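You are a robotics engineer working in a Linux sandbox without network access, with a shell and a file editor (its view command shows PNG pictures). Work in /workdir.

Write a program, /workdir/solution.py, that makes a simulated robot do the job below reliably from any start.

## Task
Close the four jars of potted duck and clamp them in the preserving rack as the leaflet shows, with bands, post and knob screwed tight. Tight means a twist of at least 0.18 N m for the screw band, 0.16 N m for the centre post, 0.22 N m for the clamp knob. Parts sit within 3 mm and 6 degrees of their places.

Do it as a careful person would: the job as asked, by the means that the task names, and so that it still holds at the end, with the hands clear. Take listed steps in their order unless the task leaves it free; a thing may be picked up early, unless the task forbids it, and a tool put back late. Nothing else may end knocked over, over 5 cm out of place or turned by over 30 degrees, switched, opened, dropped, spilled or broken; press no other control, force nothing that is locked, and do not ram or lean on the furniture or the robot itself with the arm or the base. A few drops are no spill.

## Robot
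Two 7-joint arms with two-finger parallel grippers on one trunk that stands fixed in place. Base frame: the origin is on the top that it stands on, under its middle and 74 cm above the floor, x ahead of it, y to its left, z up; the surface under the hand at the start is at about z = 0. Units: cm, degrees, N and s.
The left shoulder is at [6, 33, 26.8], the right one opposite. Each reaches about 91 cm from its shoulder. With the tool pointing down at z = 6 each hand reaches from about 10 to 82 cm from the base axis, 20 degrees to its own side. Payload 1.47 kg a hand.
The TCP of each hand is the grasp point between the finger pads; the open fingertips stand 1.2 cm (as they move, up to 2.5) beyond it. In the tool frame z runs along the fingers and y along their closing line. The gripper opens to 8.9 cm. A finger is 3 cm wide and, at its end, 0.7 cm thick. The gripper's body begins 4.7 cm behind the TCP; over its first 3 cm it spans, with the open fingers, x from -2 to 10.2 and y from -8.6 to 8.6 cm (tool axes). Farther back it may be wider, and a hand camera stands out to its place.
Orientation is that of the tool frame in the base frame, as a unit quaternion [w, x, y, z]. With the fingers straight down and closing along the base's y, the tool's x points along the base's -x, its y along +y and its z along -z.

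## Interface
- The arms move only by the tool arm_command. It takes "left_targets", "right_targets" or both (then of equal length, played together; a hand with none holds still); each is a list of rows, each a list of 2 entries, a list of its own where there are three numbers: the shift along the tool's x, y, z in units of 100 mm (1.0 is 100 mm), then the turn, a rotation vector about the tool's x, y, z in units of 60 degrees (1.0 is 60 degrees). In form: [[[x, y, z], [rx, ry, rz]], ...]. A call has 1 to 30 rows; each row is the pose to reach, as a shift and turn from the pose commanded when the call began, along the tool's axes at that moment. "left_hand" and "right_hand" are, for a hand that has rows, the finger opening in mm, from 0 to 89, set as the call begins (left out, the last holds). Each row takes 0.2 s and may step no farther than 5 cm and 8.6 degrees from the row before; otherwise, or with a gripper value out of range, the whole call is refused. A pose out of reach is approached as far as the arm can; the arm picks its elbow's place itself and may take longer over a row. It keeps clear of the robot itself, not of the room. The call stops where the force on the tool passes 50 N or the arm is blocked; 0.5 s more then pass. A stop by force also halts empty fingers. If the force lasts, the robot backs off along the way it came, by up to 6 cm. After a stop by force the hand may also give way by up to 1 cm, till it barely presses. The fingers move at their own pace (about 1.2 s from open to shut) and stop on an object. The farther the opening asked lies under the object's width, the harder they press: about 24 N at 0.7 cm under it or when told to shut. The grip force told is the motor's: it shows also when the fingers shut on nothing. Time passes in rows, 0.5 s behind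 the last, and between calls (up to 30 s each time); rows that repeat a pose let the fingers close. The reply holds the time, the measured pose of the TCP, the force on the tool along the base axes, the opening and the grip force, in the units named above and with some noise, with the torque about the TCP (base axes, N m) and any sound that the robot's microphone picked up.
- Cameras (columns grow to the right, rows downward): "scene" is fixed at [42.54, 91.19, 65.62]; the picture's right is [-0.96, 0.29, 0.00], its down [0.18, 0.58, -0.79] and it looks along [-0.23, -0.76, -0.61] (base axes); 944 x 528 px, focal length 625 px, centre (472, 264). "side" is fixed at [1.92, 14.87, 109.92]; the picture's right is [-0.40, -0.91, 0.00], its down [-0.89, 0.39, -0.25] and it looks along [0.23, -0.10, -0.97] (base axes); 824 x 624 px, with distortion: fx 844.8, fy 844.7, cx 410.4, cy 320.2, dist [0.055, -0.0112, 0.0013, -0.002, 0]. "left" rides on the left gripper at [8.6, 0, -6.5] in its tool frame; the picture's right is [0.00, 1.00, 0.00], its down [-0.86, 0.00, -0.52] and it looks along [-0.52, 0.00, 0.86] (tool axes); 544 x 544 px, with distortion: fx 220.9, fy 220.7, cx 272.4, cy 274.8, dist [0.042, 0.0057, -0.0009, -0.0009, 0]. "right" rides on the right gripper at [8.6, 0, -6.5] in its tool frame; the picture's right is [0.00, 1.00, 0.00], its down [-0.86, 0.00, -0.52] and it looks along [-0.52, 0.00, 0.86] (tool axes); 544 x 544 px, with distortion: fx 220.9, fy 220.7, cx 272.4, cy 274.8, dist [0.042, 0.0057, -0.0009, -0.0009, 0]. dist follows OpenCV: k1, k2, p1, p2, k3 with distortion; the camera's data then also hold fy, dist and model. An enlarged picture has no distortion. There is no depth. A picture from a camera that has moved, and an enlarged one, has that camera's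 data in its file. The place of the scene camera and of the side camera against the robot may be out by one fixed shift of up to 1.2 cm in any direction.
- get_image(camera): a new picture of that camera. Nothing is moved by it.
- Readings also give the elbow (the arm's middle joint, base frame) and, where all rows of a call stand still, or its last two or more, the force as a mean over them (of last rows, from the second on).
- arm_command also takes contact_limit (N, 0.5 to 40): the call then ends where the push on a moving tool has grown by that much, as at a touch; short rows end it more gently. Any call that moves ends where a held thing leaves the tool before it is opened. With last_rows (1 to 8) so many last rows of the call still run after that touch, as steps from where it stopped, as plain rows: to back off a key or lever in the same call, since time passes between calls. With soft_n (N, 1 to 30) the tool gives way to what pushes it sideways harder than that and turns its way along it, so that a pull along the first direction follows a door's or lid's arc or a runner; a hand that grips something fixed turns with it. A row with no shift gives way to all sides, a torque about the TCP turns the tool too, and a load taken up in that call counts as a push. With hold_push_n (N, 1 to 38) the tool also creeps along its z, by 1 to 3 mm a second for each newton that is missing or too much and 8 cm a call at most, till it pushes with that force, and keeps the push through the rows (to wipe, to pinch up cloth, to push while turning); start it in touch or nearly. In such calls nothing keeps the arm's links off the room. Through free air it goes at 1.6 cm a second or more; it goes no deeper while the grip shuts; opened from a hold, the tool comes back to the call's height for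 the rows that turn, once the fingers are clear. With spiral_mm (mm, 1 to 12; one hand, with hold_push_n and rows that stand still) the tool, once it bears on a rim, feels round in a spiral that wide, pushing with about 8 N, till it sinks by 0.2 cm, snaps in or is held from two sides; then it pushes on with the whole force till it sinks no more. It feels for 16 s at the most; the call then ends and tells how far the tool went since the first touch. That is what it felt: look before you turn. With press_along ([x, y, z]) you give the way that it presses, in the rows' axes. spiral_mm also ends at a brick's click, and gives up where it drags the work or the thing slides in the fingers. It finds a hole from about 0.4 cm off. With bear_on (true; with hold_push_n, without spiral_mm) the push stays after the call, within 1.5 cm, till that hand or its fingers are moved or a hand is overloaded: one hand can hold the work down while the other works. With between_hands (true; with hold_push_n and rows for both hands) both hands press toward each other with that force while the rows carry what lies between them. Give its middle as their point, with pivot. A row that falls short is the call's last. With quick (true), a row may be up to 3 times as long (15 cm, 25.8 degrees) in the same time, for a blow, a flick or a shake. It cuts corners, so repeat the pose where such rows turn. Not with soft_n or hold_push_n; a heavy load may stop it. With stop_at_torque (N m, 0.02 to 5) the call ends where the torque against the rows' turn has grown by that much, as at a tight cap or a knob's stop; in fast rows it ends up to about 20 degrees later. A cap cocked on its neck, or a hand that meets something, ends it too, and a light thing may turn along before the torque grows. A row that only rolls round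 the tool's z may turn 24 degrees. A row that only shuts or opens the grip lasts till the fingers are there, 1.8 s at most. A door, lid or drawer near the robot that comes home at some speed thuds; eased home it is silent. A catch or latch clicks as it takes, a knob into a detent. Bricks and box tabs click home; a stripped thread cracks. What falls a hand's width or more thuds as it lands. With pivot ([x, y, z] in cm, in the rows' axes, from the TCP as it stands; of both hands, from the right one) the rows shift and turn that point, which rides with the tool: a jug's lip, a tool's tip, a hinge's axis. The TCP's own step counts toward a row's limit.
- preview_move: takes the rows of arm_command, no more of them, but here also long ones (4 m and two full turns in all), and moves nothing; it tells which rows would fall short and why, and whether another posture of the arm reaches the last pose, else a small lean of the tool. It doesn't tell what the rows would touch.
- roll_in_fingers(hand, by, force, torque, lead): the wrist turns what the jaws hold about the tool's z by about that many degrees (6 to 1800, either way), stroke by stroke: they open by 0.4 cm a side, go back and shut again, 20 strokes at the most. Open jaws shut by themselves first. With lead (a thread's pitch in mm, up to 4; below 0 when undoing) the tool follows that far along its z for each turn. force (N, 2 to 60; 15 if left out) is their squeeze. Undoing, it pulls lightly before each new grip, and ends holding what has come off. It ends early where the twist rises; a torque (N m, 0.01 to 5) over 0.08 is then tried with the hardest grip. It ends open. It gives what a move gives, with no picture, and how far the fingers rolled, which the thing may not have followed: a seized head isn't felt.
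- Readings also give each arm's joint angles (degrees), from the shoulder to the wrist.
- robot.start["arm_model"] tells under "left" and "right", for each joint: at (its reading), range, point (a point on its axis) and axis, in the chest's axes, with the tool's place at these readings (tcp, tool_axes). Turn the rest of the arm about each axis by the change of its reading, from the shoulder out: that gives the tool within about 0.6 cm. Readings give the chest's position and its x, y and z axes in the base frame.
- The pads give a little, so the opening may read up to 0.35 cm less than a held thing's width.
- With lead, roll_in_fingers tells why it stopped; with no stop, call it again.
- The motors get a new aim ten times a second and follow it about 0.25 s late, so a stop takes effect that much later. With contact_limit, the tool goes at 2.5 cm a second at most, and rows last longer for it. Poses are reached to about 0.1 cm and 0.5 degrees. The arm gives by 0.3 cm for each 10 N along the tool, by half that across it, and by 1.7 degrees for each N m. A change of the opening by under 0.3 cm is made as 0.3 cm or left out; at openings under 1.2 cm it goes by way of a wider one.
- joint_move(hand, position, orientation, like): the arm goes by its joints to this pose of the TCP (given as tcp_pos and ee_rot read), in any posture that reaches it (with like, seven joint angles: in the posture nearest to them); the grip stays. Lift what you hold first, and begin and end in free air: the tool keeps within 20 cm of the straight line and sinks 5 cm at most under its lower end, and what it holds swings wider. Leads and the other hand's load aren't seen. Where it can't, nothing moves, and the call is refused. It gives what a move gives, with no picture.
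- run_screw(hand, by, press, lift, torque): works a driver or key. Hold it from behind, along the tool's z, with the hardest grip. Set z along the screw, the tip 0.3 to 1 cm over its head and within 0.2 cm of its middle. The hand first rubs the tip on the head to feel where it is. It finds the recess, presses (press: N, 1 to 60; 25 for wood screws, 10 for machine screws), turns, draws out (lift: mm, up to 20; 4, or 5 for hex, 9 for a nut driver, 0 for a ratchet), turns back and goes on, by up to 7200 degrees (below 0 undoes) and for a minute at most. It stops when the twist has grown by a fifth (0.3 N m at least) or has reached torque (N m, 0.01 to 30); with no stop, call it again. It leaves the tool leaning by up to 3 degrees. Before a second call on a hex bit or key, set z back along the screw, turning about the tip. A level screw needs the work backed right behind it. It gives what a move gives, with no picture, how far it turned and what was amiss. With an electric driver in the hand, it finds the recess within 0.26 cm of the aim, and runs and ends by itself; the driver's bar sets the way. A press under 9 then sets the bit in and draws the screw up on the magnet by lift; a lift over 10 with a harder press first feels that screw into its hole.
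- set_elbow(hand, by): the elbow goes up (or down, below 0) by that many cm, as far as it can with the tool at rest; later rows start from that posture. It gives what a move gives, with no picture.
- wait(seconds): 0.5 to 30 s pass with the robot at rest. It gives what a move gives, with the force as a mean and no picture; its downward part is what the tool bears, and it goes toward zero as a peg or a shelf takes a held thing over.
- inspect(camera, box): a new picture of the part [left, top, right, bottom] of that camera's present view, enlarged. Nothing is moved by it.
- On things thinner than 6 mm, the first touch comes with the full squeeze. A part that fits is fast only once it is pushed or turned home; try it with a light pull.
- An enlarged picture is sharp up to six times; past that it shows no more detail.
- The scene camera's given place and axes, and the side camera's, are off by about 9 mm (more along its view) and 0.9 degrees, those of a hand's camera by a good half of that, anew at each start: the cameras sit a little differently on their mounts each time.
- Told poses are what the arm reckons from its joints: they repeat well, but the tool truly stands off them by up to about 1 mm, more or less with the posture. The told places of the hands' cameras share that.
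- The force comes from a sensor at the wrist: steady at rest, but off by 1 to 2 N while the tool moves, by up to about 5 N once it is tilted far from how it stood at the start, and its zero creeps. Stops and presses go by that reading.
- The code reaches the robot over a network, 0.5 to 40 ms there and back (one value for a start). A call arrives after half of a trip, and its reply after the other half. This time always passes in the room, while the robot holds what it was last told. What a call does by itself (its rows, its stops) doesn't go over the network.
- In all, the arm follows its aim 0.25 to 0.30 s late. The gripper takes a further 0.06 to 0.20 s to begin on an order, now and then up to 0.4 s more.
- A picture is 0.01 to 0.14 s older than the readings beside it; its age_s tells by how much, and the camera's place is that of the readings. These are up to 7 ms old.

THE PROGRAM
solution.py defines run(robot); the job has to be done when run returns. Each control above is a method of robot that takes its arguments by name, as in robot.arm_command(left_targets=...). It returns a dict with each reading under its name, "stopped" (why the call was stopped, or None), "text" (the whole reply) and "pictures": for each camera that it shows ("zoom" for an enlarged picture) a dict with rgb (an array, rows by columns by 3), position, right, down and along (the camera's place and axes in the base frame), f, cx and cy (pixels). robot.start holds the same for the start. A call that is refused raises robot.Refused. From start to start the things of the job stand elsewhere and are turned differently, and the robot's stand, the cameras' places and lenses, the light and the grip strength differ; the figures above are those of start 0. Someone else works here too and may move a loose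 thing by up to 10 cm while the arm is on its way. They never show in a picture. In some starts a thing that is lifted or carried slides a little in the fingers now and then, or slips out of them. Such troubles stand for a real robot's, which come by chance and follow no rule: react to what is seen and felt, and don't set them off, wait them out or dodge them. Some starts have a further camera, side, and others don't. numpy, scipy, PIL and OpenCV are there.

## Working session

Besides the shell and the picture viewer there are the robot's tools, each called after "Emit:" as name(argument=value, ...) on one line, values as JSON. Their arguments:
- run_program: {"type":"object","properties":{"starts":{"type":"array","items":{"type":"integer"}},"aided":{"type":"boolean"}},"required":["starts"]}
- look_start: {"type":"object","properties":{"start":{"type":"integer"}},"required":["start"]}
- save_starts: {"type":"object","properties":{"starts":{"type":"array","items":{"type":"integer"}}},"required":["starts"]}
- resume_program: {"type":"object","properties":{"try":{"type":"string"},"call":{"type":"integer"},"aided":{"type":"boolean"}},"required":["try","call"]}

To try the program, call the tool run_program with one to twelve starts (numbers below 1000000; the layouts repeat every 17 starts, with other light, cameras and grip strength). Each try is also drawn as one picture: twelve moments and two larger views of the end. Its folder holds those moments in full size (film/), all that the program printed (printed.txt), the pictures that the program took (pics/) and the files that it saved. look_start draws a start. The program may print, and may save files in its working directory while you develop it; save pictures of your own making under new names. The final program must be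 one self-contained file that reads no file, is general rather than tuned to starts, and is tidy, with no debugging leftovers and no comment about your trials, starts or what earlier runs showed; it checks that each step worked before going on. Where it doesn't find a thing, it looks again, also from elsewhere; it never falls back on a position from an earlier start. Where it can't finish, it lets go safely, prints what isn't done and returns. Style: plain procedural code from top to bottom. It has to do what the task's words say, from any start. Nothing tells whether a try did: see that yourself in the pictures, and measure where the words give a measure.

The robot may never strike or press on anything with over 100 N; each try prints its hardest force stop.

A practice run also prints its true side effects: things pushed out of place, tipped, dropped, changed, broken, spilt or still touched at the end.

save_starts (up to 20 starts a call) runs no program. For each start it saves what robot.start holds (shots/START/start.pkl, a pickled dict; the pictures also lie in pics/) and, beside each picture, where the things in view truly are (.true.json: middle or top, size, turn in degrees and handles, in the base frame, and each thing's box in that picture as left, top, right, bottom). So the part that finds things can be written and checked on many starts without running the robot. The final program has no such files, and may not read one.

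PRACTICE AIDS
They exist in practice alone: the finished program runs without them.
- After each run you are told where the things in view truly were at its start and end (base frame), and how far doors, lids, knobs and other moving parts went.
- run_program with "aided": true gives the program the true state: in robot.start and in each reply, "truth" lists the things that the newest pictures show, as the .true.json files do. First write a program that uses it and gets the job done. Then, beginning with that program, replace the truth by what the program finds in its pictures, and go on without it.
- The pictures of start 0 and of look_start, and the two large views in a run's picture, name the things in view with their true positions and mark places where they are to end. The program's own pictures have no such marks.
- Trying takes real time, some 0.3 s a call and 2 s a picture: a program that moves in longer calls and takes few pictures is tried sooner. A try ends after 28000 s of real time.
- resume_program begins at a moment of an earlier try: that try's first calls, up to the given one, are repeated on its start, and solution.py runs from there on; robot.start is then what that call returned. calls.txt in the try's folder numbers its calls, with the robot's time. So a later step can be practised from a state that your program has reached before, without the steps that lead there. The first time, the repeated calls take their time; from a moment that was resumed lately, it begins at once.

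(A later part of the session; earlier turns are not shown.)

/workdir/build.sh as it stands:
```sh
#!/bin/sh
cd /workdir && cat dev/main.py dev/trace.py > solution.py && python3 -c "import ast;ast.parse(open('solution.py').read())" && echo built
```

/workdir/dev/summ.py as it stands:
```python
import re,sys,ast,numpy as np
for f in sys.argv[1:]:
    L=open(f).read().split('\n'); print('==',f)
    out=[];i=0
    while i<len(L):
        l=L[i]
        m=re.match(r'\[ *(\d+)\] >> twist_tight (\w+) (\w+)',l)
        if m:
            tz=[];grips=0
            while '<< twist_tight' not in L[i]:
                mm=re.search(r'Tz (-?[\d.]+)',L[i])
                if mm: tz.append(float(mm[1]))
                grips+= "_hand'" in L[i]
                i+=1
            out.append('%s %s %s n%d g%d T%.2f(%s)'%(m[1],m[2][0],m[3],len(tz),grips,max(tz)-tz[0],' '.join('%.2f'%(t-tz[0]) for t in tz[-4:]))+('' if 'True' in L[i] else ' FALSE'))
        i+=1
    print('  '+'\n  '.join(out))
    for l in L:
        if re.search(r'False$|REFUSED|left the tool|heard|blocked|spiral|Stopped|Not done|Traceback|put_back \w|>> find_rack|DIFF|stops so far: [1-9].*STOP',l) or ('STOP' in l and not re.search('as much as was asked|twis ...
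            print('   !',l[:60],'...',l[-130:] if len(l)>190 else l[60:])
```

```bash
cd /workdir; ./build.sh; grep -h "DROP\|Stopped\|Trace" runs/022_*/printed.txt | cut -c1-170; ls runs/022_start0 | grep -v fit | head -50
```

```text
built
[ 191] DROP 0 lid from [24.14 -7.63 18.82] speed 19 lands [14.7, 1.2, 0.7] tilt 0 yaw -102.0 size [4.5, 4.5, 1.3]
[ 225] DROP 1 lid from [22.33  1.09 18.91] speed 7 lands [23.6, 1.5, 1.6] tilt 0 yaw 145.0 size [4.5, 4.5, 1.3]
[ 255] DROP 2 lid from [18.52 -0.03 18.99] speed 11 lands [11.4, -6.2, 0.7] tilt 0 yaw -13.0 size [4.5, 4.5, 1.3]
[ 294] DROP 3 lid from [  5.9  -14.23  19.26] speed 12 lands [4.6, -15.7, 0.7] tilt 180 yaw 135.0 size [4.5, 4.5, 1.3]
[ 335] DROP 4 band from [29.84 -9.92 18.99] speed 19 lands [34.8, -7.9, 2.3] tilt 172 yaw -2.0 size [5.1, 5.1, 2.1]
[ 373] DROP 6 band from [28.54 -6.16 18.96] speed 19 lands [19.7, -8.8, 2.0] tilt 0 yaw -48.0 size [5.1, 5.1, 2.1]
[ 411] DROP 7 band from [35.   -0.88 19.1 ] speed 8 lands [43.9, 21.8, 1.1] tilt 0 yaw 36.0 size [5.1, 5.1, 2.1]
[ 445] DROP 8 knob from [30.31  2.56 18.6 ] speed 16 lands [32.4, 8.9, 1.7] tilt 180 yaw 96.0 size [3.8, 3.8, 2.1]
[ 479] DROP 9 cross from [38.14 -4.04 18.88] speed 9 lands [39.0, -3.8, 3.3] tilt 11 yaw -92.0 size [12.9, 12.9, 1.8]
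[ 516] DROP 10 post from [34.64 46.11 14.11] speed 7 lands [28.0, 44.7, 2.2] tilt 90 yaw 101.0 size [2.5, 2.5, 11.0]
[ 553] DROP 11 jar from [27.48 26.56 16.4 ] speed 10 lands [30.3, 26.4, 3.2] tilt 91 yaw -39.0 size [5.2, 5.2, 7.2]
[ 595] DROP 12 jar from [25.72 30.36 16.43] speed 18 lands [31.2, 25.5, 3.2] tilt 90 yaw -36.0 size [5.2, 5.2, 7.2]
[ 632] DROP 13 jar from [34.41 30.87 16.37] speed 11 lands [27.6, 27.7, 2.6] tilt 90 yaw -72.0 size [5.2, 5.2, 7.2]
[ 670] DROP 14 jar from [26.71 33.04 16.31] speed 6 lands [26.2, 30.4, 2.6] tilt 90 yaw 106.0 size [5.2, 5.2, 7.2]
[ 211] DROP 1 lid from [32.32  1.44 18.81] speed 12 lands [50.9, 12.3, 0.7] tilt 1 yaw -151.0 size [4.5, 4.5, 1.3]
[ 245] DROP 2 lid from [ 25.8  -16.98  18.98] speed 19 lands [30.7, -15.3, 1.6] tilt 180 yaw -20.0 size [4.5, 4.5, 1.3]
[ 282] DROP 3 lid from [19.72 -5.51 18.93] speed 10 lands [19.1, -4.0, 1.3] tilt 23 yaw -92.0 size [4.5, 4.5, 1.3]
[ 321] DROP 4 band from [ 34.05 -16.44  18.96] speed 9 lands [41.2, -11.1, 3.1] tilt 150 yaw 121.0 size [5.1, 5.1, 2.1]
[ 354] DROP 5 band from [35.11 -1.1  19.03] speed 5 lands [34.9, -0.8, 1.9] tilt 4 yaw 83.0 size [5.1, 5.1, 2.1]
[ 383] DROP 6 band from [ 33.82 -18.79  19.04] speed 18 lands [37.3, -21.7, 2.0] tilt 180 yaw -4.0 size [5.1, 5.1, 2.1]
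[ 421] DROP 7 band from [ 40.72 -26.61  19.03] speed 13 lands [40.0, -29.4, 2.0] tilt 180 yaw -9.0 size [5.1, 5.1, 2.1]
[ 456] DROP 8 knob from [45.03 -7.83 18.8 ] speed 14 lands [-34.5, -3.8, -72.9] tilt 180 yaw 131.0 size [3.8, 3.8, 2.1]
[ 507] DROP 9 cross from [42.58 -4.63 18.77] speed 20 lands [40.2, 7.3, 3.3] tilt 4 yaw -90.0 size [12.9, 12.9, 1.8]
[ 540] DROP 10 post from [38.43 30.73 14.43] speed 12 lands [38.4, 30.7, 6.4] tilt 0 yaw 107.0 size [2.5, 2.5, 11.0]
[ 574] DROP 11 jar from [41.27 24.31 16.16] speed 11 lands [50.9, 17.7, 2.6] tilt 90 yaw -180.0 size [5.2, 5.2, 7.2]
[ 620] DROP 13 jar from [23.97 40.17 16.36] speed 10 lands [24.7, 35.3, 4.5] tilt 0 yaw -45.0 size [5.2, 5.2, 7.2]
[ 653] DROP 14 jar from [44.48 34.76 16.55] speed 13 lands [46.3, 45.7, 2.6] tilt 90 yaw 131.0 size [5.2, 5.2, 7.2]
[ 194] DROP 0 lid from [29.64 12.69 18.78] speed 14 lands [42.7, 37.3, 1.6] tilt 180 yaw 150.0 size [4.5, 4.5, 1.3]
[ 243] DROP 2 lid from [32.16  7.58 19.02] speed 11 lands [28.3, 9.9, 0.8] tilt 5 yaw 95.0 size [4.5, 4.5, 1.3]
[ 287] DROP 3 lid from [27.73 11.14 18.93] speed 7 lands [27.7, 13.1, 0.7] tilt 0 yaw -163.0 size [4.5, 4.5, 1.3]
[ 324] DROP 4 band from [33.67 10.51 19.  ] speed 8 lands [35.9, 11.7, 1.5] tilt 169 yaw 84.0 size [5.1, 5.1, 2.1]
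[ 363] DROP 5 band from [35.25  7.18 19.02] speed 5 lands [35.7, 7.9, 2.7] tilt 18 yaw 82.0 size [5.1, 5.1, 2.1]
[ 400] DROP 6 band from [41.57 -0.72 18.92] speed 15 lands [35.2, -3.5, 2.0] tilt 180 yaw -39.0 size [5.1, 5.1, 2.1]
[ 443] DROP band from [ 51.02 -11.06  19.15] not seen
[ 475] DROP knob from [ 35.84 -18.79  18.83] not seen
[ 504] DROP cross from [40.42  9.82 18.85] not seen
[ 537] DROP jar from [28.62 46.56 16.42] not seen
[ 563] DROP jar from [37.28 33.45 16.41] not seen
[ 589] DROP jar from [38.75 43.42 16.35] not seen
[ 616] DROP jar from [32.02 45.03 16.42] not seen
[ 189] DROP 0 lid from [27.04 -4.28 19.08] speed 6 lands [27.7, 0.2, 0.7] tilt 0 yaw -104.0 size [4.5, 4.5, 1.3]
[ 220] DROP 1 lid from [21.52  1.08 18.83] speed 6 lands [21.9, -0.4, 1.1] tilt 167 yaw -160.0 size [4.5, 4.5, 1.3]
[ 257] DROP lid from [23.78 -1.19 18.97] not seen
[ 283] DROP lid from [27.98 -2.21 18.75] not seen
[ 311] DROP band from [ 33.26 -11.97  19.06] not seen
[ 340] DROP band from [33.63 -7.22 18.25] not seen
[ 386] DROP band from [33.55 -3.86 18.92] not seen
[ 417] DROP knob from [ 39.12 -29.68  18.69] not seen
[ 448] DROP cross from [40.58 -4.53 18.74] not seen
[ 474] DROP post from [39.4  45.69 14.24] not seen
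[ 507] DROP jar from [37.69 23.82 16.34] not seen
[ 533] DROP jar from [38.69 23.54 16.39] not seen
[ 563] DROP jar from [25.64 36.37 16.42] not seen
calls.txt
d00_lid_close0.pkl
d00_lid_close0.png
d00_lid_wide.pkl
d00_lid_wide.png
d01_lid_close0.pkl
d01_lid_close0.png
d01_lid_wide.pkl
d01_lid_wide.png
d02_lid_close0.pkl
d02_lid_close0.png
d02_lid_wide.pkl
d02_lid_wide.png
d03_lid_close0.pkl
d03_lid_close0.png
d03_lid_close1.pkl
d03_lid_close1.png
d03_lid_wide.pkl
d03_lid_wide.png
d04_band_close0.pkl
d04_band_close0.png
d04_band_close1.pkl
d04_band_close1.png
d04_band_wide.pkl
d04_band_wide.png
d06_band_close0.pkl
d06_band_close0.png
d06_band_wide.pkl
d06_band_wide.png
d08_knob_close0.pkl
d08_knob_close0.png
d08_knob_close1.pkl
d08_knob_close1.png
d08_knob_wide.pkl
d08_knob_wide.png
d09_cross_close0.pkl
d09_cross_close0.png
d09_cross_close1.pkl
d09_cross_close1.png
d09_cross_wide.pkl
d09_cross_wide.png
d10_post_close0.pkl
d10_post_close0.png
d10_post_close1.pkl
d10_post_close1.png
d10_post_wide.pkl
d10_post_wide.png
d11_jar_close0.pkl
d11_jar_close0.png
d11_jar_close1.pkl
```

Emit:
run_program(starts=[100,101,102,103,104,105,106,107])

```text
start 100: the program ran to its end; ended at 1734 s after 854 calls; force stops 0; side effects: none; picture: runs/023_start100/film.png
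truly, at the start (base frame, cm): preserving rack middle [34.2, 20.9, 1.0], turned -98.0 degrees; potted duck jar middle [28.3, 54.2, 4.5], turned -132.0 degrees; glass lid middle [18.6, 5.5, 0.7], turned -89.0 degrees; potted duck jar middle [21.0, 44.9, 4.1], turned -175.0 degrees; glass lid middle [25.9, -1.7, 1.6], turned 53.0 degrees; potted duck jar middle [46.3, 49.4, 4.2], turned 14.0 degrees; glass lid middle [8.3, -5.4, 0.7], turned 156.0 degrees; potted duck jar middle [44.4, 41.4, 4.5], turned 88.0 degrees; glass lid middle [15.9, -21.7, 0.7], turned 153.0 degrees; hold-down cross middle [44.0, -1.9, 1.8], turned -89.0 degrees; screw band middle [33.3, 2.9, 2.0], turned 91.0 degrees; screw band middle [33.5, -4.9, 2.0], turned 91.0 degrees; screw band middle [47.5, -23.6, 2.0], turned -20.0 degrees; screw band middle [33.7, -20.5, 2.0], turned 91.0 degrees; centre post middle [39.8, 58.0, 6.4], turned 90.0 degrees; clamp knob middle [40.9, -12.5, 2.0], turned -55.0 degrees
truly, at the end (base frame, cm): preserving rack middle [34.2, 20.9, 1.0], turned -98.0 degrees; potted duck jar middle [39.1, 24.6, 4.2], turned 89.0 degrees; glass lid middle [30.5, 25.9, 7.9], turned -111.0 degrees; potted duck jar middle [37.8, 16.1, 4.2], turned 3.0 degrees; glass lid middle [39.1, 24.6, 7.9], turned -41.0 degrees; potted duck jar middle [29.3, 17.4, 4.2], turned -70.0 degrees; glass lid middle [37.8, 16.1, 7.9], turned 76.0 degrees; potted duck jar middle [30.5, 25.8, 4.2], turned -160.0 degrees; glass lid middle [29.3, 17.3, 7.9], turned 10.0 degrees; hold-down cross middle [34.2, 20.9, 9.7], turned -100.0 degrees; screw band middle [29.3, 17.4, 7.7], turned -42.0 degrees; screw band middle [37.8, 16.1, 7.7], turned 4.0 degrees; screw band middle [30.5, 25.8,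 7.7], turned 132.0 degrees; screw band middle [39.1, 24.6, 7.7], turned -129.0 degrees; centre post middle [34.2, 20.9, 6.2], turned 86.0 degrees; clamp knob middle [34.2, 20.9, 11.6], turned 171.0 degrees
tted [30.51 25.84  4.27] lean 0 score 0.86
[1734]    thing jar fitted [29.41 17.18  4.27] lean 0 score 0.74
[1734]    thing lid fitted [39.08 24.54  7.88] lean 0 score 0.83
[1734]    thing lid fitted [30.49 25.93  7.89] lean 0 score 0.80
[1734]    thing lid fitted [37.94 16.22  7.88] lean 0 score 0.87
[1734]    thing lid fitted [29.49 17.25  7.89] lean 0 score 0.89
[1734]    thing post fitted [34.12 20.94  6.23] lean 0 score 0.78
[1734]    thing jar fitted [37.88 16.12  4.27] lean 0 score 0.85
--------------------------------------------------------------------------------------------------------------------------------------------------------------------------------------------------------------------------------------------------------------------------------------------------------------------------------------------------------------------------------------------------------------------------------------------------------------------------------------------------------------------------------------------------------------------------------------------------------------------------------------------------------------------------------------------------------------------------------------------------------------------------------------------------------------------------------------------------------------------------------------------------------------------------------------------------------------------------------------------------------------------------------------------------------------------------------------------------------------------------------------------------------------------------------------------------------------------------------------------------------------------------------------------------------------------------------------------------------------------------------------------------------------------------------------------------------------------------------------------------------------------------------------------------------------------------------------------------------------------------------------------------------------------------------------------------------------------------------------------------------------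------------------------------------------------------------------------------------------------------------------------------------------------------------------------------------------------------------------------------------------------------------------------------------------------------------------

start 101: the program ran to its end; ended at 1707 s after 831 calls; force stops 0; side effects: none; picture: runs/023_start101/film.png
truly, at the start (base frame, cm): preserving rack middle [34.7, 20.7, 1.0], turned -91.0 degrees; potted duck jar middle [21.2, 55.4, 4.2], turned -132.0 degrees; glass lid middle [11.6, 4.9, 0.7], turned 125.0 degrees; potted duck jar middle [26.3, 40.7, 4.5], turned 2.0 degrees; glass lid middle [20.9, -11.9, 0.8], turned 123.0 degrees; potted duck jar middle [42.0, 49.3, 4.5], turned 125.0 degrees; glass lid middle [26.2, 3.1, 1.6], turned 38.0 degrees; potted duck jar middle [33.1, 41.6, 4.5], turned 176.0 degrees; glass lid middle [9.0, -19.6, 0.7], turned 2.0 degrees; hold-down cross middle [43.8, -1.0, 1.8], turned -90.0 degrees; screw band middle [44.3, -24.0, 1.7], turned -20.0 degrees; screw band middle [33.2, -3.8, 2.0], turned 90.0 degrees; screw band middle [33.2, -11.6, 2.0], turned 90.0 degrees; screw band middle [27.3, -23.4, 1.9], turned 48.0 degrees; centre post middle [39.8, 58.0, 6.4], turned 90.0 degrees; clamp knob middle [43.3, -12.0, 2.0], turned 132.0 degrees
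truly, at the end (base frame, cm): preserving rack middle [34.8, 20.8, 1.0], turned -91.0 degrees; potted duck jar middle [30.4, 16.6, 4.2], turned -9.0 degrees; glass lid middle [30.5, 16.5, 7.9], turned 68.0 degrees; potted duck jar middle [38.9, 16.4, 4.2], turned -102.0 degrees; glass lid middle [30.5, 25.1, 7.9], turned 18.0 degrees; potted duck jar middle [39.1, 25.1, 4.2], turned -41.0 degrees; glass lid middle [39.0, 25.0, 7.9], turned -8.0 degrees; potted duck jar middle [30.6, 25.2, 4.2], turned -94.0 degrees; hold-down cross middle [34.8, 20.7, 9.7], turned 89.0 degrees; screw band middle [30.4, 16.6, 7.7], turned 82.0 degrees; screw band middle [30.6, 25.2, 7.7], turned -155.0 degrees; screw band middle [39.1, 25.0, 7.7], turned 10.0 degrees; screw band middle [38.9, 16.4, 7.7], turned -59.0 degrees; centre post middle [34.8, 20.8, 6.2], turned -131.0 degrees; clamp knob middle [34.8, 20.8, 11.6], turned 8.0 degrees; green napkin middle [33.9, -98.9, 1.5], its own corners [[36.9, -93.8, 0.1], [43.3, -100.0, 0.1], [34.3, -111.4, 0.1], [23.1, -91.9, 0.1]], 35% lying open
tted [30.45 25.16  4.26] lean 0 score 0.88
[1707]    thing jar fitted [30.39 16.66  4.24] lean 0 score 0.84
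[1707]    thing lid fitted [39.17 25.04  7.89] lean 0 score 0.83
[1707]    thing lid fitted [30.44 16.72  7.85] lean 0 score 0.80
[1707]    thing lid fitted [39.01 16.4   7.89] lean 0 score 0.72
[1707]    thing lid fitted [30.44 25.19  7.88] lean 0 score 0.84
[1707]    thing post fitted [34.73 20.79  6.22] lean 0 score 0.80
[1707]    thing jar fitted [38.9  16.43  4.28] lean 0 score 0.83
--------------------------------------------------------------------------------------------------------------------------------------------------------------------------------------------------------------------------------------------------------------------------------------------------------------------------------------------------------------------------------------------------------------------------------------------------------------------------------------------------------------------------------------------------------------------------------------------------------------------------------------------------------------------------------------------------------------------------------------------------------------------------------------------------------------------------------------------------------------------------------------------------------------------------------------------------------------------------------------------------------------------------------------------------------------------------------------------------------------------------------------------------------------------------------------------------------------------------------------------------------------------------------------------------------------------------------------------------------------------------------------------------------------------------------------------------------------------------------------------------------------------------------------------------------------------------------------------------------------------------------------------------------------------------------------------------------------------------------------------------------------------------------------------------------------------------------------------------------------------------------------------------------------------------------------------------------------------------------------------------------------------------------------------------------------------------------

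start 102: the program ran to its end; ended at 1677 s after 808 calls; force stops 0; side effects: none; picture: runs/023_start102/film.png
truly, at the start (base frame, cm): preserving rack middle [31.8, 17.0, 1.0], turned -80.0 degrees; potted duck jar middle [19.6, 44.8, 4.5], turned -24.0 degrees; glass lid middle [15.9, -2.9, 0.8], turned -113.0 degrees; potted duck jar middle [23.8, 35.9, 4.5], turned 32.0 degrees; glass lid middle [1.3, -19.5, 0.7], turned 138.0 degrees; potted duck jar middle [35.7, 37.2, 4.5], turned 81.0 degrees; glass lid middle [21.2, -16.6, 1.6], turned -90.0 degrees; potted duck jar middle [20.3, 53.6, 4.5], turned 46.0 degrees; glass lid middle [13.0, -14.0, 0.7], turned 157.0 degrees; hold-down cross middle [38.8, -6.0, 1.8], turned -90.0 degrees; screw band middle [28.2, -1.0, 2.0], turned 90.0 degrees; screw band middle [28.2, -8.8, 2.0], turned 90.0 degrees; screw band middle [28.9, -21.0, 2.0], turned -159.0 degrees; screw band middle [40.0, -29.0, 1.7], turned -127.0 degrees; centre post middle [35.4, 53.7, 6.4], turned 84.0 degrees; clamp knob middle [27.4, -29.3, 1.1], turned -120.0 degrees
truly, at the end (base frame, cm): preserving rack middle [31.8, 17.0, 1.0], turned -80.0 degrees; potted duck jar middle [28.3, 12.2, 4.2], turned 116.0 degrees; glass lid middle [26.7, 20.5, 7.9], turned -35.0 degrees; potted duck jar middle [36.7, 13.7, 4.2], turned -123.0 degrees; glass lid middle [36.8, 13.7, 7.9], turned -72.0 degrees; potted duck jar middle [35.2, 22.1, 4.2], turned 50.0 degrees; glass lid middle [35.1, 22.2, 7.9], turned 103.0 degrees; potted duck jar middle [26.7, 20.6, 4.2], turned -137.0 degrees; glass lid middle [28.3, 12.1, 7.9], turned -68.0 degrees; hold-down cross middle [31.8, 17.1, 9.7], turned -81.0 degrees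; screw band middle [26.7, 20.6, 7.7], turned -112.0 degrees; screw band middle [28.3, 12.2, 7.7], turned 162.0 degrees; screw band middle [35.2, 22.1, 7.7], turned 165.0 degrees; screw band middle [36.7, 13.7, 7.7], turned -25.0 degrees; centre post middle [31.8, 17.0, 6.2], turned -118.0 degrees; clamp knob middle [31.8, 17.0, 11.6], turned 25.0 degrees
ted [26.67 20.59  4.25] lean 0 score 0.83
[1677]    thing jar fitted [36.71 13.69  4.29] lean 0 score 0.83
[1677]    thing lid fitted [35.11 22.05  7.87] lean 0 score 0.93
[1677]    thing lid fitted [26.73 20.58  7.88] lean 0 score 0.85
[1677]    thing lid fitted [28.32 12.05  7.88] lean 0 score 0.85
[1677]    thing lid fitted [36.83 13.73  7.91] lean 0 score 0.86
[1677]    thing post fitted [31.73 17.13  6.18] lean 0 score 0.82
[1677]    thing band fitted [28.28 12.25  7.75] lean 0 score 0.90
-------------------------------------------------------------------------------------------------------------------------------------------------------------------------------------------------------------------------------------------------------------------------------------------------------------------------------------------------------------------------------------------------------------------------------------------------------------------------------------------------------------------------------------------------------------------------------------------------------------------------------------------------------------------------------------------------------------------------------------------------------------------------------------------------------------------------------------------------------------------------------------------------------------------------------------------------------------------------------------------------------------------------------------------------------------------------------------------------------------------------------------------------------------------------------------------------------------------------------------------------------------------------------------------------------------------------------------------------------------------------------------------------------------------------------------------------------------------------------------------------------------------------------------------------------------------------------------------------------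-------------------------------------------------------------------------------------------------------------------------------------------------------------------------------------------------------------------------------------------------------------------------------------------------------------------------------------------------------------------------------------------------------------------------------------------------------------------------

start 103: the program ran to its end; ended at 1688 s after 823 calls; force stops 0; side effects: none; picture: runs/023_start103/film.png
truly, at the start (base frame, cm): preserving rack middle [35.6, 20.1, 1.0], turned -85.0 degrees; potted duck jar middle [30.6, 62.7, 4.1], turned 48.0 degrees; glass lid middle [17.2, -4.4, 0.7], turned -97.0 degrees; potted duck jar middle [23.4, 53.3, 4.5], turned -132.0 degrees; glass lid middle [31.6, -17.4, 1.6], turned -113.0 degrees; potted duck jar middle [22.2, 39.2, 4.5], turned -40.0 degrees; glass lid middle [14.0, 2.8, 0.7], turned -146.0 degrees; potted duck jar middle [30.7, 50.5, 4.5], turned 176.0 degrees; glass lid middle [6.6, -18.8, 0.7], turned 147.0 degrees; hold-down cross middle [44.3, -1.3, 1.8], turned -90.0 degrees; screw band middle [39.8, -24.0, 1.8], turned -152.0 degrees; screw band middle [33.7, -4.1, 2.0], turned 90.0 degrees; screw band middle [40.0, -13.8, 2.0], turned -93.0 degrees; screw band middle [50.3, -24.1, 1.6], turned 163.0 degrees; centre post middle [40.4, 55.7, 6.4], turned 82.0 degrees; clamp knob middle [48.0, -14.5, 2.0], turned 117.0 degrees
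truly, at the end (base frame, cm): preserving rack middle [35.7, 20.1, 1.0], turned -86.0 degrees; potted duck jar middle [31.2, 24.1, 4.2], turned -38.0 degrees; glass lid middle [31.1, 24.2, 7.9], turned -138.0 degrees; potted duck jar middle [31.7, 15.6, 4.2], turned -97.0 degrees; glass lid middle [39.8, 24.7, 7.9], turned -167.0 degrees; potted duck jar middle [40.2, 16.0, 4.2], turned 176.0 degrees; glass lid middle [31.7, 15.5, 7.9], turned 146.0 degrees; potted duck jar middle [39.8, 24.7, 4.2], turned 45.0 degrees; glass lid middle [40.2, 16.0, 7.9], turned -22.0 degrees; hold-down cross middle [35.6, 20.1, 9.7], turned -88.0 degrees; screw band middle [40.2, 16.0, 7.7], turned 13.0 degrees; screw band middle [31.2, 24.1, 7.7], turned 163.0 degrees; screw band middle [39.8, 24.7, 7.7], turned 42.0 degrees; screw band middle [31.7, 15.6, 7.7], turned 57.0 degrees; centre post middle [35.7, 20.1, 6.2], turned 150.0 degrees; clamp knob middle [35.7, 20.1, 11.6], turned -109.0 degrees
tted [39.81 24.65  4.26] lean 0 score 0.88
[1688]    thing jar fitted [31.81 15.46  4.27] lean 0 score 0.86
[1688]    thing jar fitted [31.04 24.02  4.27] lean 0 score 0.71
[1688]    thing lid fitted [31.75 15.54  7.89] lean 0 score 0.85
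[1688]    thing lid fitted [30.99 24.05  7.89] lean 0 score 0.87
[1688]    thing lid fitted [39.63 24.73  7.88] lean 0 score 0.92
[1688]    thing lid fitted [40.38 16.11  7.9 ] lean 0 score 0.84
[1688]    thing post fitted [35.7  20.1   6.17] lean 0 score 0.82
--------------------------------------------------------------------------------------------------------------------------------------------------------------------------------------------------------------------------------------------------------------------------------------------------------------------------------------------------------------------------------------------------------------------------------------------------------------------------------------------------------------------------------------------------------------------------------------------------------------------------------------------------------------------------------------------------------------------------------------------------------------------------------------------------------------------------------------------------------------------------------------------------------------------------------------------------------------------------------------------------------------------------------------------------------------------------------------------------------------------------------------------------------------------------------------------------------------------------------------------------------------------------------------------------------------------------------------------------------------------------------------------------------------------------------------------------------------------------------------------------------------------------------------------------------------------------------------------------------------------------------------------------------------------------------------------------------------------------------------------------------------------------------------------------------------------------------------------------------------------------------------------------------------------------------------------------------------------------------------------------------------------------------------------------------------------------------

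start 104: the program ran to its end; ended at 1709 s after 812 calls; force stops 0; side effects: none; picture: runs/023_start104/film.png
truly, at the start (base frame, cm): preserving rack middle [34.3, 7.8, 1.0], turned -87.0 degrees; potted duck jar middle [23.0, 42.7, 4.5], turned -66.0 degrees; glass lid middle [13.5, -15.7, 0.7], turned -152.0 degrees; potted duck jar middle [37.1, 23.6, 4.5], turned -157.0 degrees; glass lid middle [26.2, -18.8, 1.6], turned -90.0 degrees; potted duck jar middle [41.1, 36.6, 4.5], turned -40.0 degrees; glass lid middle [31.4, -33.7, 1.6], turned 26.0 degrees; potted duck jar middle [20.6, 34.4, 4.2], turned -153.0 degrees; glass lid middle [17.3, -23.6, 0.7], turned 2.0 degrees; hold-down cross middle [43.8, -16.0, 1.8], turned -90.0 degrees; screw band middle [32.0, -8.7, 2.0], turned -71.0 degrees; screw band middle [33.2, -18.8, 2.0], turned 90.0 degrees; screw band middle [42.3, -28.8, 2.0], turned 37.0 degrees; screw band middle [40.9, -37.4, 2.0], turned -71.0 degrees; centre post middle [38.5, 44.0, 6.4], turned 93.0 degrees; clamp knob middle [49.8, -34.5, 2.0], turned -101.0 degrees
truly, at the end (base frame, cm): preserving rack middle [34.4, 7.8, 1.0], turned -87.0 degrees; potted duck jar middle [30.3, 3.2, 4.2], turned 51.0 degrees; potted duck jar middle [38.5, 12.3, 4.2], turned 31.0 degrees; glass lid middle [38.5, 12.2, 7.9], turned 82.0 degrees; potted duck jar middle [29.9, 11.8, 4.2], turned -105.0 degrees; glass lid middle [29.9, 11.8, 7.9], turned 170.0 degrees; potted duck jar middle [38.9, 3.8, 4.2], turned 78.0 degrees; glass lid middle [38.9, 3.7, 7.9], turned -171.0 degrees; hold-down cross middle [34.4, 7.7, 9.7], turned 93.0 degrees; screw band middle [38.5, 12.3, 7.7], turned 53.0 degrees;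 screw band middle [29.9, 11.8, 7.7], turned 65.0 degrees; screw band middle [30.3, 3.2, 7.7], turned 22.0 degrees; screw band middle [38.9, 3.8, 7.7], turned 106.0 degrees; centre post middle [34.4, 7.8, 6.2], turned 56.0 degrees; clamp knob middle [34.4, 7.8, 11.6], turned 48.0 degrees; blue tea towel middle [32.4, -53.9, 2.7], its own corners [[21.8, -46.9, 0.1], [35.3, -54.3, 0.1], [46.4, -52.5, 0.4], [23.0, -51.0, 3.8]], 15% lying open
ed [38.45 12.22  4.26] lean 0 score 0.84
[1709]    thing lid fitted [29.93 11.69  7.88] lean 0 score 0.91
[1709]    thing lid fitted [38.35 12.22  7.88] lean 0 score 0.88
[1709]    thing lid fitted [38.92  3.73  7.9 ] lean 0 score 0.84
[1709]    thing lid fitted [30.2   3.18  7.86] lean 0 score 0.80
[1709]    thing post fitted [34.31  7.69  6.13] lean 0 score 0.80
[1709]    thing knob fitted [34.39  7.75 11.58] lean 0 score 0.92
[1709]    thing band fitted [38.92  3.74  7.82] lean 0 score 0.96
----------------------------------------------------------------------------------------------------------------------------------------------------------------------------------------------------------------------------------------------------------------------------------------------------------------------------------------------------------------------------------------------------------------------------------------------------------------------------------------------------------------------------------------------------------------------------------------------------------------------------------------------------------------------------------------------------------------------------------------------------------------------------------------------------------------------------------------------------------------------------------------------------------------------------------------------------------------------------------------------------------------------------------------------------------------------------------------------------------------------------------------------------------------------------------------------------------------------------------------------------------------------------------------------------------------------------------------------------------------------------------------------------------------------------------------------------------------------------------------------------------------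----------------------------------------------------------------------------------------------------------------------------------------------------------------------------------------------------------------------------------------------------------------------------------------------------------------------------------------------------------------------------------------------------------------------------------------------------------------------------------------------------------------------------------------------------------------

start 105: the program ran to its end; ended at 1878 s after 890 calls; force stops 0; side effects: none; picture: runs/023_start105/film.png
truly, at the start (base frame, cm): preserving rack middle [39.5, 10.3, 1.0], turned -90.0 degrees; potted duck jar middle [23.8, 40.3, 4.5], turned -37.0 degrees; glass lid middle [26.2, -6.0, 1.6], turned -90.0 degrees; potted duck jar middle [34.3, 36.3, 4.5], turned -134.0 degrees; glass lid middle [15.6, -4.7, 0.7], turned 48.0 degrees; potted duck jar middle [45.6, 36.2, 4.1], turned 70.0 degrees; glass lid middle [23.2, -21.9, 1.6], turned 93.0 degrees; potted duck jar middle [41.7, 26.9, 4.5], turned -32.0 degrees; glass lid middle [8.9, -14.1, 0.7], turned -125.0 degrees; hold-down cross middle [43.8, -11.0, 1.8], turned -90.0 degrees; screw band middle [33.2, -6.0, 2.0], turned 90.0 degrees; screw band middle [30.6, -32.2, 2.0], turned 55.0 degrees; screw band middle [33.2, -21.6, 2.0], turned 90.0 degrees; screw band middle [40.9, -30.7, 2.0], turned 34.0 degrees; centre post middle [37.5, 46.8, 6.4], turned 97.0 degrees; clamp knob middle [52.0, -30.1, 1.1], turned 62.0 degrees
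truly, at the end (base frame, cm): preserving rack middle [39.4, 10.4, 1.0], turned -91.0 degrees; potted duck jar middle [43.6, 5.9, 4.2], turned 175.0 degrees; glass lid middle [43.8, 14.5, 7.9], turned 46.0 degrees; potted duck jar middle [35.0, 6.2, 4.2], turned 39.0 degrees; glass lid middle [35.1, 14.8, 7.9], turned 110.0 degrees; potted duck jar middle [43.9, 14.5, 4.2], turned -95.0 degrees; glass lid middle [35.0, 6.3, 7.9], turned 84.0 degrees; potted duck jar middle [35.1, 14.8, 4.2], turned 13.0 degrees; hold-down cross middle [39.4, 10.3, 9.7], turned -1.0 degrees; screw band middle [35.0, 6.2, 7.7], turned 151.0 degrees; screw band middle [43.6, 5.9, 7.7], turned 112.0 degrees; screw band middle [43.9, 14.5, 7.7], turned -93.0 degrees; screw band middle [35.1, 14.8, 7.7], turned 176.0 degrees; centre post middle [39.4, 10.4, 6.2], turned -127.0 degrees; clamp knob middle [39.4, 10.4, 11.6], turned -41.0 degrees; blue tea towel middle [32.4, -48.9, 2.7], its own corners [[21.8, -41.9, 0.1], [35.3, -49.3, 0.1], [46.4, -47.5, 0.4], [23.0, -46.0, 3.8]], 15% lying open
ted [43.62  5.98  4.27] lean 0 score 0.83
[1878]    thing jar fitted [43.93 14.43  4.27] lean 0 score 0.83
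[1878]    thing lid fitted [43.72 14.58  7.9 ] lean 0 score 0.90
[1878]    thing lid fitted [35.42 14.63  7.86] lean 0 score 0.76
[1878]    thing lid fitted [34.92  6.11  7.88] lean 0 score 0.71
[1878]    thing post fitted [39.37 10.42  6.13] lean 0 score 0.80
[1878]    thing lid fitted [43.63  5.99  7.88] lean 0 score 0.70
[1878]    thing band fitted [35.11  6.24  7.83] lean 0 score 0.87
--------------------------------------------------------------------------------------------------------------------------------------------------------------------------------------------------------------------------------------------------------------------------------------------------------------------------------------------------------------------------------------------------------------------------------------------------------------------------------------------------------------------------------------------------------------------------------------------------------------------------------------------------------------------------------------------------------------------------------------------------------------------------------------------------------------------------------------------------------------------------------------------------------------------------------------------------------------------------------------------------------------------------------------------------------------------------------------------------------------------------------------------------------------------------------------------------------------------------------------------------------------------------------------------------------------------------------------------------------------------------------------------------------------------------------------------------------------------------------------------------------------------------------------------------------------------------------------------------------------------------------------------------------------------------------------------------------------------------------------------------------------------------------------------------------------------------------------------------------------------------------------------------------------------------------------------------------------------------------------------------------------------------------------------------------------------------------

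start 106: the program ran to its end; ended at 1693 s after 805 calls; force stops 0; side effects: none; picture: runs/023_start106/film.png
truly, at the start (base frame, cm): preserving rack middle [35.2, 15.9, 1.0], turned -97.0 degrees; potted duck jar middle [32.0, 43.9, 4.5], turned -101.0 degrees; glass lid middle [26.2, -1.0, 1.6], turned -90.0 degrees; potted duck jar middle [32.8, 58.4, 4.1], turned -108.0 degrees; glass lid middle [24.1, -11.6, 1.6], turned -137.0 degrees; potted duck jar middle [29.7, 34.9, 4.5], turned 2.0 degrees; glass lid middle [18.7, -0.7, 0.7], turned 10.0 degrees; potted duck jar middle [41.4, 32.0, 4.5], turned -128.0 degrees; glass lid middle [14.9, -21.4, 0.7], turned -144.0 degrees; hold-down cross middle [43.8, -6.0, 1.8], turned -90.0 degrees; screw band middle [48.8, -24.2, 2.0], turned 58.0 degrees; screw band middle [33.2, -8.8, 2.0], turned 90.0 degrees; screw band middle [33.2, -16.6, 2.0], turned 90.0 degrees; screw band middle [31.3, -28.8, 1.8], turned -154.0 degrees; centre post middle [39.8, 53.0, 6.4], turned 90.0 degrees; clamp knob middle [43.9, -16.5, 2.0], turned 153.0 degrees
truly, at the end (base frame, cm): preserving rack middle [35.0, 15.9, 1.0], turned -98.0 degrees; potted duck jar middle [30.1, 12.3, 4.2], turned -11.0 degrees; glass lid middle [40.0, 19.6, 7.9], turned -153.0 degrees; potted duck jar middle [31.5, 20.8, 4.2], turned -37.0 degrees; glass lid middle [31.4, 20.8, 7.9], turned 53.0 degrees; potted duck jar middle [38.6, 11.1, 4.2], turned -123.0 degrees; glass lid middle [30.1, 12.3, 7.9], turned 170.0 degrees; potted duck jar middle [40.0, 19.6, 4.2], turned -101.0 degrees; glass lid middle [38.6, 11.0, 7.9], turned 30.0 degrees; hold-down cross middle [35.0, 15.9, 9.7], turned -99.0 degrees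; screw band middle [40.0, 19.6, 7.7], turned -144.0 degrees; screw band middle [30.1, 12.3, 7.7], turned -38.0 degrees; screw band middle [31.5, 20.8, 7.7], turned 156.0 degrees; screw band middle [38.6, 11.1, 7.7], turned -104.0 degrees; centre post middle [35.0, 15.9, 6.2], turned 160.0 degrees; clamp knob middle [35.0, 15.9, 11.6], turned -15.0 degrees
tted [30.2  12.07  4.25] lean 0 score 0.86
[1693]    thing jar fitted [39.85 19.52  4.26] lean 0 score 0.86
[1693]    thing jar fitted [31.44 20.53  4.25] lean 0 score 0.74
[1693]    thing lid fitted [39.95 19.52  7.88] lean 0 score 0.87
[1693]    thing lid fitted [30.27 11.98  7.86] lean 0 score 0.82
[1693]    thing lid fitted [31.38 20.58  7.87] lean 0 score 0.92
[1693]    thing lid fitted [38.82 10.75  7.89] lean 0 score 0.87
[1693]    thing post fitted [34.99 15.76  6.19] lean 0 score 0.79
------------------------------------------------------------------------------------------------------------------------------------------------------------------------------------------------------------------------------------------------------------------------------------------------------------------------------------------------------------------------------------------------------------------------------------------------------------------------------------------------------------------------------------------------------------------------------------------------------------------------------------------------------------------------------------------------------------------------------------------------------------------------------------------------------------------------------------------------------------------------------------------------------------------------------------------------------------------------------------------------------------------------------------------------------------------------------------------------------------------------------------------------------------------------------------------------------------------------------------------------------------------------------------------------------------------------------------------------------------------------------------------------------------------------------------------------------------------------------------------------------------------------------------------------------------------------------------------------------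--------------------------------------------------------------------------------------------------------------------------------------------------------------------------------------------------------------------------------------------------------------------------------------------------------------------------------------------------------------------------------------------------------------------------------------------------------------------------

start 107: the program ran to its end; ended at 1795 s after 874 calls; force stops 0; side effects: none; picture: runs/023_start107/film.png
truly, at the start (base frame, cm): preserving rack middle [36.5, 22.2, 1.0], turned -83.0 degrees; potted duck jar middle [39.5, 51.0, 4.5], turned -167.0 degrees; glass lid middle [16.7, -5.5, 0.7], turned -43.0 degrees; potted duck jar middle [28.4, 46.6, 4.5], turned 160.0 degrees; glass lid middle [26.3, -12.1, 1.6], turned -171.0 degrees; potted duck jar middle [28.7, 60.0, 4.5], turned -179.0 degrees; glass lid middle [6.5, -13.7, 0.7], turned 103.0 degrees; potted duck jar middle [37.5, 40.5, 4.5], turned -129.0 degrees; glass lid middle [10.8, 5.1, 0.7], turned 127.0 degrees; hold-down cross middle [43.8, -1.0, 1.8], turned -90.0 degrees; screw band middle [32.6, 5.9, 2.0], turned -95.0 degrees; screw band middle [51.8, -12.4, 1.7], turned 67.0 degrees; screw band middle [33.2, -11.6, 2.0], turned 90.0 degrees; screw band middle [46.4, -22.7, 2.0], turned -103.0 degrees; centre post middle [39.8, 58.0, 6.4], turned 90.0 degrees; clamp knob middle [35.9, -20.2, 2.0], turned 154.0 degrees
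truly, at the end (base frame, cm): preserving rack middle [35.6, 21.7, 1.0], turned -80.0 degrees; potted duck jar middle [30.7, 25.2, 4.2], turned -49.0 degrees; glass lid middle [39.1, 26.6, 7.9], turned -134.0 degrees; potted duck jar middle [40.6, 18.2, 4.2], turned -98.0 degrees; glass lid middle [30.7, 25.2, 7.9], turned -98.0 degrees; potted duck jar middle [32.1, 16.7, 4.2], turned 162.0 degrees; glass lid middle [40.6, 18.2, 7.9], turned 71.0 degrees; potted duck jar middle [39.1, 26.5, 4.2], turned 93.0 degrees; glass lid middle [32.0, 16.7, 7.9], turned 67.0 degrees; hold-down cross middle [35.7, 21.6, 9.7], turned 8.0 degrees; screw band middle [30.7, 25.2, 7.7], turned 94.0 degrees; screw band middle [40.6, 18.2, 7.7], turned -168.0 degrees; screw band middle [32.1, 16.7, 7.7], turned 67.0 degrees; screw band middle [39.1, 26.5, 7.7], turned -95.0 degrees; centre post middle [35.6, 21.7, 6.2], turned -130.0 degrees; clamp knob middle [35.6, 21.7, 11.6], turned 124.0 degrees
ar fitted [39.04 26.6   4.25] lean 0 score 0.86
[1795]    thing jar fitted [32.13 16.6   4.26] lean 0 score 0.85
[1795]    thing lid fitted [39.2  26.6   7.87] lean 0 score 0.84
[1795]    thing lid fitted [32.18 16.6   7.85] lean 0 score 0.83
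[1795]    thing lid fitted [30.84 25.19  7.86] lean 0 score 0.92
[1795]    thing lid fitted [40.66 18.29  7.89] lean 0 score 0.86
[1795]    thing post fitted [35.59 21.66  6.14] lean 0 score 0.80
[1795]    thing rack  [35.62 21.69  1.05] lean 0 score 0.91
--------------------------------------------------------------------------------------------------------------------------------------------------------------------------------------------------------------------------------------------------------------------------------------------------------------------------------------------------------------------------------------------------------------------------------------------------------------------------------------------------------------------------------------------------------------------------------------------------------------------------------------------------------------------------------------------------------------------------------------------------------------------------------------------------------------------------------------------------------------------------------------------------------------------------------------------------------------------------------------------------------------------------------------------------------------------------------------------------------------------------------------------------------------------------------------------------------------------------------------------------------------------------------------------------------------------------------------------------------------------------------------------------------------------------------------------------------------------------------------------------------------------------------------------------------------------------------------------------------------------------------------------------------------------------------------------------------------------------------------------------------------------------------------------------------------------------------------------------------------------------------------------------------------------------------------------------------------------------------------------------------------------------------------------------------------------------------
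```

```bash
cd /workdir; python3 dev/summ.py runs/023_*/printed.txt | grep -v DIFF | cut -c1-200; python3 dev/slides.py runs/023_*/printed.txt; cat dev/slides.py | head -30
```

```text
== runs/023_start100/printed.txt
  348 r post n4 g1 T0.26(0.00 -0.01 0.20 0.26)
  1242 r band n4 g1 T0.42(0.00 -0.02 0.25 0.42)
  1295 r band n4 g1 T0.43(0.00 0.01 0.21 0.43)
  1350 l band n4 g1 T0.46(0.00 -0.01 0.06 0.46)
  1398 l band n5 g1 T0.48(0.01 0.23 0.24 0.48)
  1682 r knob n30 g3 T0.33(0.29 0.29 0.30 0.33)
   ! [ 432] << pick_up False ... 
   ! [ 544] << pick_up False ... 
   ! [ 675] << pick_up False ... 
== runs/023_start101/printed.txt
  342 r post n3 g1 T0.24(0.00 -0.01 0.24)
  1209 r band n4 g1 T0.38(0.00 -0.01 0.22 0.38)
  1264 r band n4 g1 T0.34(0.00 0.01 0.13 0.34)
  1322 l band n5 g1 T0.53(0.05 0.18 0.16 0.53)
  1372 l band n5 g1 T0.47(-0.06 0.11 0.25 0.47)
  1657 l knob n31 g3 T0.34(0.23 0.15 0.21 0.34)
   ! [ 513] << pick_up False ... 
== runs/023_start102/printed.txt
  349 r post n6 g1 T0.24(0.07 0.19 0.22 0.24)
  1224 r band n4 g1 T0.33(0.00 -0.01 0.19 0.33)
  1275 r band n4 g1 T0.40(0.00 0.01 0.23 0.40)
  1330 l band n5 g1 T0.41(0.09 0.08 0.19 0.41)
  1378 l band n4 g1 T0.30(0.00 -0.07 0.21 0.30)
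  1664 l knob n4 g1 T0.33(0.00 0.00 0.31 0.33)
   ! [ 739] REFUSED joint_move {'hand': 'right', 'position': [27. ... .5787669682880358, -0.1964899644870241], 'like': [66.7, 2.8, -8.2, 108.8, -4.7, 95.1, -14.0]} it found no way there; nothing moved
   ! [ 983] arm_c r  [28.16, -8.64, 18.65] q [51, -25, -3, 148, - ... se is now the measured one stopped in row 5 (right hand): the held thing left the tool; the commanded pose is now the measured one
   ! [ 983] << pick_up False ... 
== runs/023_start103/printed.txt
  346 r post n4 g1 T0.29(0.00 -0.01 0.19 0.29)
  1182 r band n5 g1 T0.45(0.04 0.21 0.19 0.45)
  1238 r band n5 g1 T0.46(0.00 0.17 0.26 0.46)
  1296 l band n4 g1 T0.30(0.00 0.11 0.26 0.30)
  1345 l band n5 g1 T0.35(0.06 0.13 0.21 0.35)
  1627 r knob n36 g3 T0.33(0.27 0.29 0.28 0.33)
   ! [ 666] << pick_up False ... 
   ! [1408] arm_c l {'hold_push_n': 6, 'spiral_mm': 3, 'press_alo ... 65] | stopped in row 3 (left hand): it sank and bears again, or is held from two sides; the commanded pose is now the measured one
== runs/023_start104/printed.txt
  331 r post n3 g1 T0.25(0.00 -0.01 0.25)
  1195 r band n4 g1 T0.31(0.00 0.00 0.20 0.31)
  1253 r band n4 g1 T0.27(0.00 0.01 0.20 0.27)
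  1312 l band n4 g1 T0.34(0.00 0.02 0.22 0.34)
  1366 l band n4 g1 T0.40(0.00 -0.01 0.18 0.40)
  1657 l knob n31 g3 T0.31(0.22 0.29 0.23 0.31)
== runs/023_start105/printed.txt
  349 r post n36 g3 T0.23(0.06 0.05 0.02 -0.03)
  1330 r band n4 g1 T0.30(0.00 0.02 0.17 0.30)
  1382 r band n8 g1 T0.32(0.10 0.18 0.24 0.32)
  1444 r band n7 g1 T0.35(0.11 0.16 0.26 0.35)
  1505 l band n4 g1 T0.36(0.00 -0.02 0.20 0.36)
  1797 r knob n50 g5 T0.37(0.26 0.31 0.28 0.37)
   ! [ 567] arm_c l {'hold_push_n': 6, 'spiral_mm': 3, 'press_alo ... q [35, 3, 8, 145, 1, 32, -92] gap 5.16 F [2.8, -0.6, 2.4] Tz 0.05   the left tool went since the first touch: [-0.22, 0.18, -0.02]
   ! [ 697] << pick_up False ... 
   ! [ 814] << pick_up False ... 
   ! [1080] << pick_up False ... 
== runs/023_start106/printed.txt
  335 r post n4 g1 T0.26(0.00 -0.02 0.22 0.26)
  1206 r band n8 g1 T0.31(0.22 0.25 0.20 0.31)
  1265 r band n5 g1 T0.32(0.00 0.17 0.25 0.32)
  1323 l band n4 g1 T0.40(0.00 0.01 0.22 0.40)
  1373 l band n4 g1 T0.30(0.00 0.09 0.22 0.30)
  1663 l knob n16 g1 T0.32(0.29 0.28 0.29 0.32)
   ! [ 514] arm_c l {'hold_push_n': 6, 'spiral_mm': 3, 'press_alo ...  [38, -10, 2, 159, 1, 31, 111] gap 5.19 F [-1.4, 2.5, -2.7] Tz 0.0   the left tool went since the first touch: [-0.22, 0.17, 0.03]
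== runs/023_start107/printed.txt
  440 r post n5 g1 T0.24(0.00 0.21 0.20 0.24)
  1307 r band n4 g1 T0.36(0.00 0.00 0.21 0.36)
  1360 r band n4 g1 T0.35(0.00 0.04 0.20 0.35)
  1414 l band n4 g1 T0.35(0.00 -0.08 0.20 0.35)
  1462 l band n5 g1 T0.38(0.03 0.22 0.25 0.38)
  1746 l knob n30 g3 T0.33(0.23 0.26 0.27 0.33)
   ! [ 226] arm_c l {'hold_push_n': 6, 'spiral_mm': 3, 'press_alo ... 6, -15, 5, 159, 2, 36, 101] gap 2.41 F [-1.8, 1.6, 6.7] Tz -0.01   the left tool went since the first touch: [-0.72, -0.37, -0.11]
   ! [ 229] << set_on False ... 
   ! [ 256] << set_on False ... 
   ! [ 256] >> put_back left ... 
   ! [ 260] joint l  [35.85, 21.96, 22.46] q [21, -30, -1, 145, 0 ... , 64, -122] gap 2.48 F [-0.1, 0.1, -1.3] Tz -0.01   heard: thud
   ! [ 273] >> find_rack_again  ... 
   ! [ 765] << pick_up False ... 
runs/023_start100/printed.txt 15 carries

runs/023_start101/printed.txt 15 carries

runs/023_start102/printed.txt 15 carries
   t540 jar later score 0.77 d [ 0.08  0.02 -0.26 -0.16 -0.69  0.  ]  
   t1124 band later score 0.68 d [-0.04  0.11  0.49  0.64  1.08 -0.  ]  
   t1429 cross later score 0.71 d [-0.04 -0.01 -0.29 -0.13  0.19  0.87]  
   t1474 knob later score 0.79 d [ 0.06 -0.04 -0.71  0.56 -0.2   0.  ]  
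runs/023_start103/printed.txt 15 carries

runs/023_start104/printed.txt 15 carries
   t426 jar later score 0.75 d [ 0.01  0.02 -0.38  0.27 -0.26 -0.  ]  
   t519 jar first score 0.61 d [ 0.4   0.02 -0.4   0.1  -3.08  0.  ]  
runs/023_start105/printed.txt 15 carries
   t661 lid later score 0.76 d [ 0.21  0.05  0.01 -0.31 -0.75 -0.  ]  
runs/023_start106/printed.txt 15 carries

runs/023_start107/printed.txt 17 carries

import sys,re,glob
import numpy as np
for f in sys.argv[1:]:
    L=open(f).read().split('\n'); out=[]; n=0
    kind=None; held=False
    for i,l in enumerate(L):
        m=re.search(r'>> pick_up (\w+) (\w+)',l)
        if m: kind=m.group(2); held=False; first=True
        if kind and i+1<len(L) and '<< pick_up True' in L[i+1]: held=True; n+=1
        if '>> lower_onto' in l or '<< set_on' in l: held=False
        m=re.search(r'\[ *(\d+)\] +fit#\d+ (\w+) \[(.*?)\] lean (\S+) score (\S+) delta \[(.*?)\](.*)',l)
        if m and held and m.group(2)==kind:
            d=np.array(m.group(6).split(),float)
            if np.abs(d[:3]).max()>0.2 or np.abs(d[3:]).max()>2 or float(m.group(5))<0.5:
                out.append('   t%s %s %s score %s d %s %s'%(m.group(1),kind,'first' if first else 'later',m.group(5),d,m.group(7)))
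            first=False
    print(f,n,'carries'); print('\n'.join(out))
```

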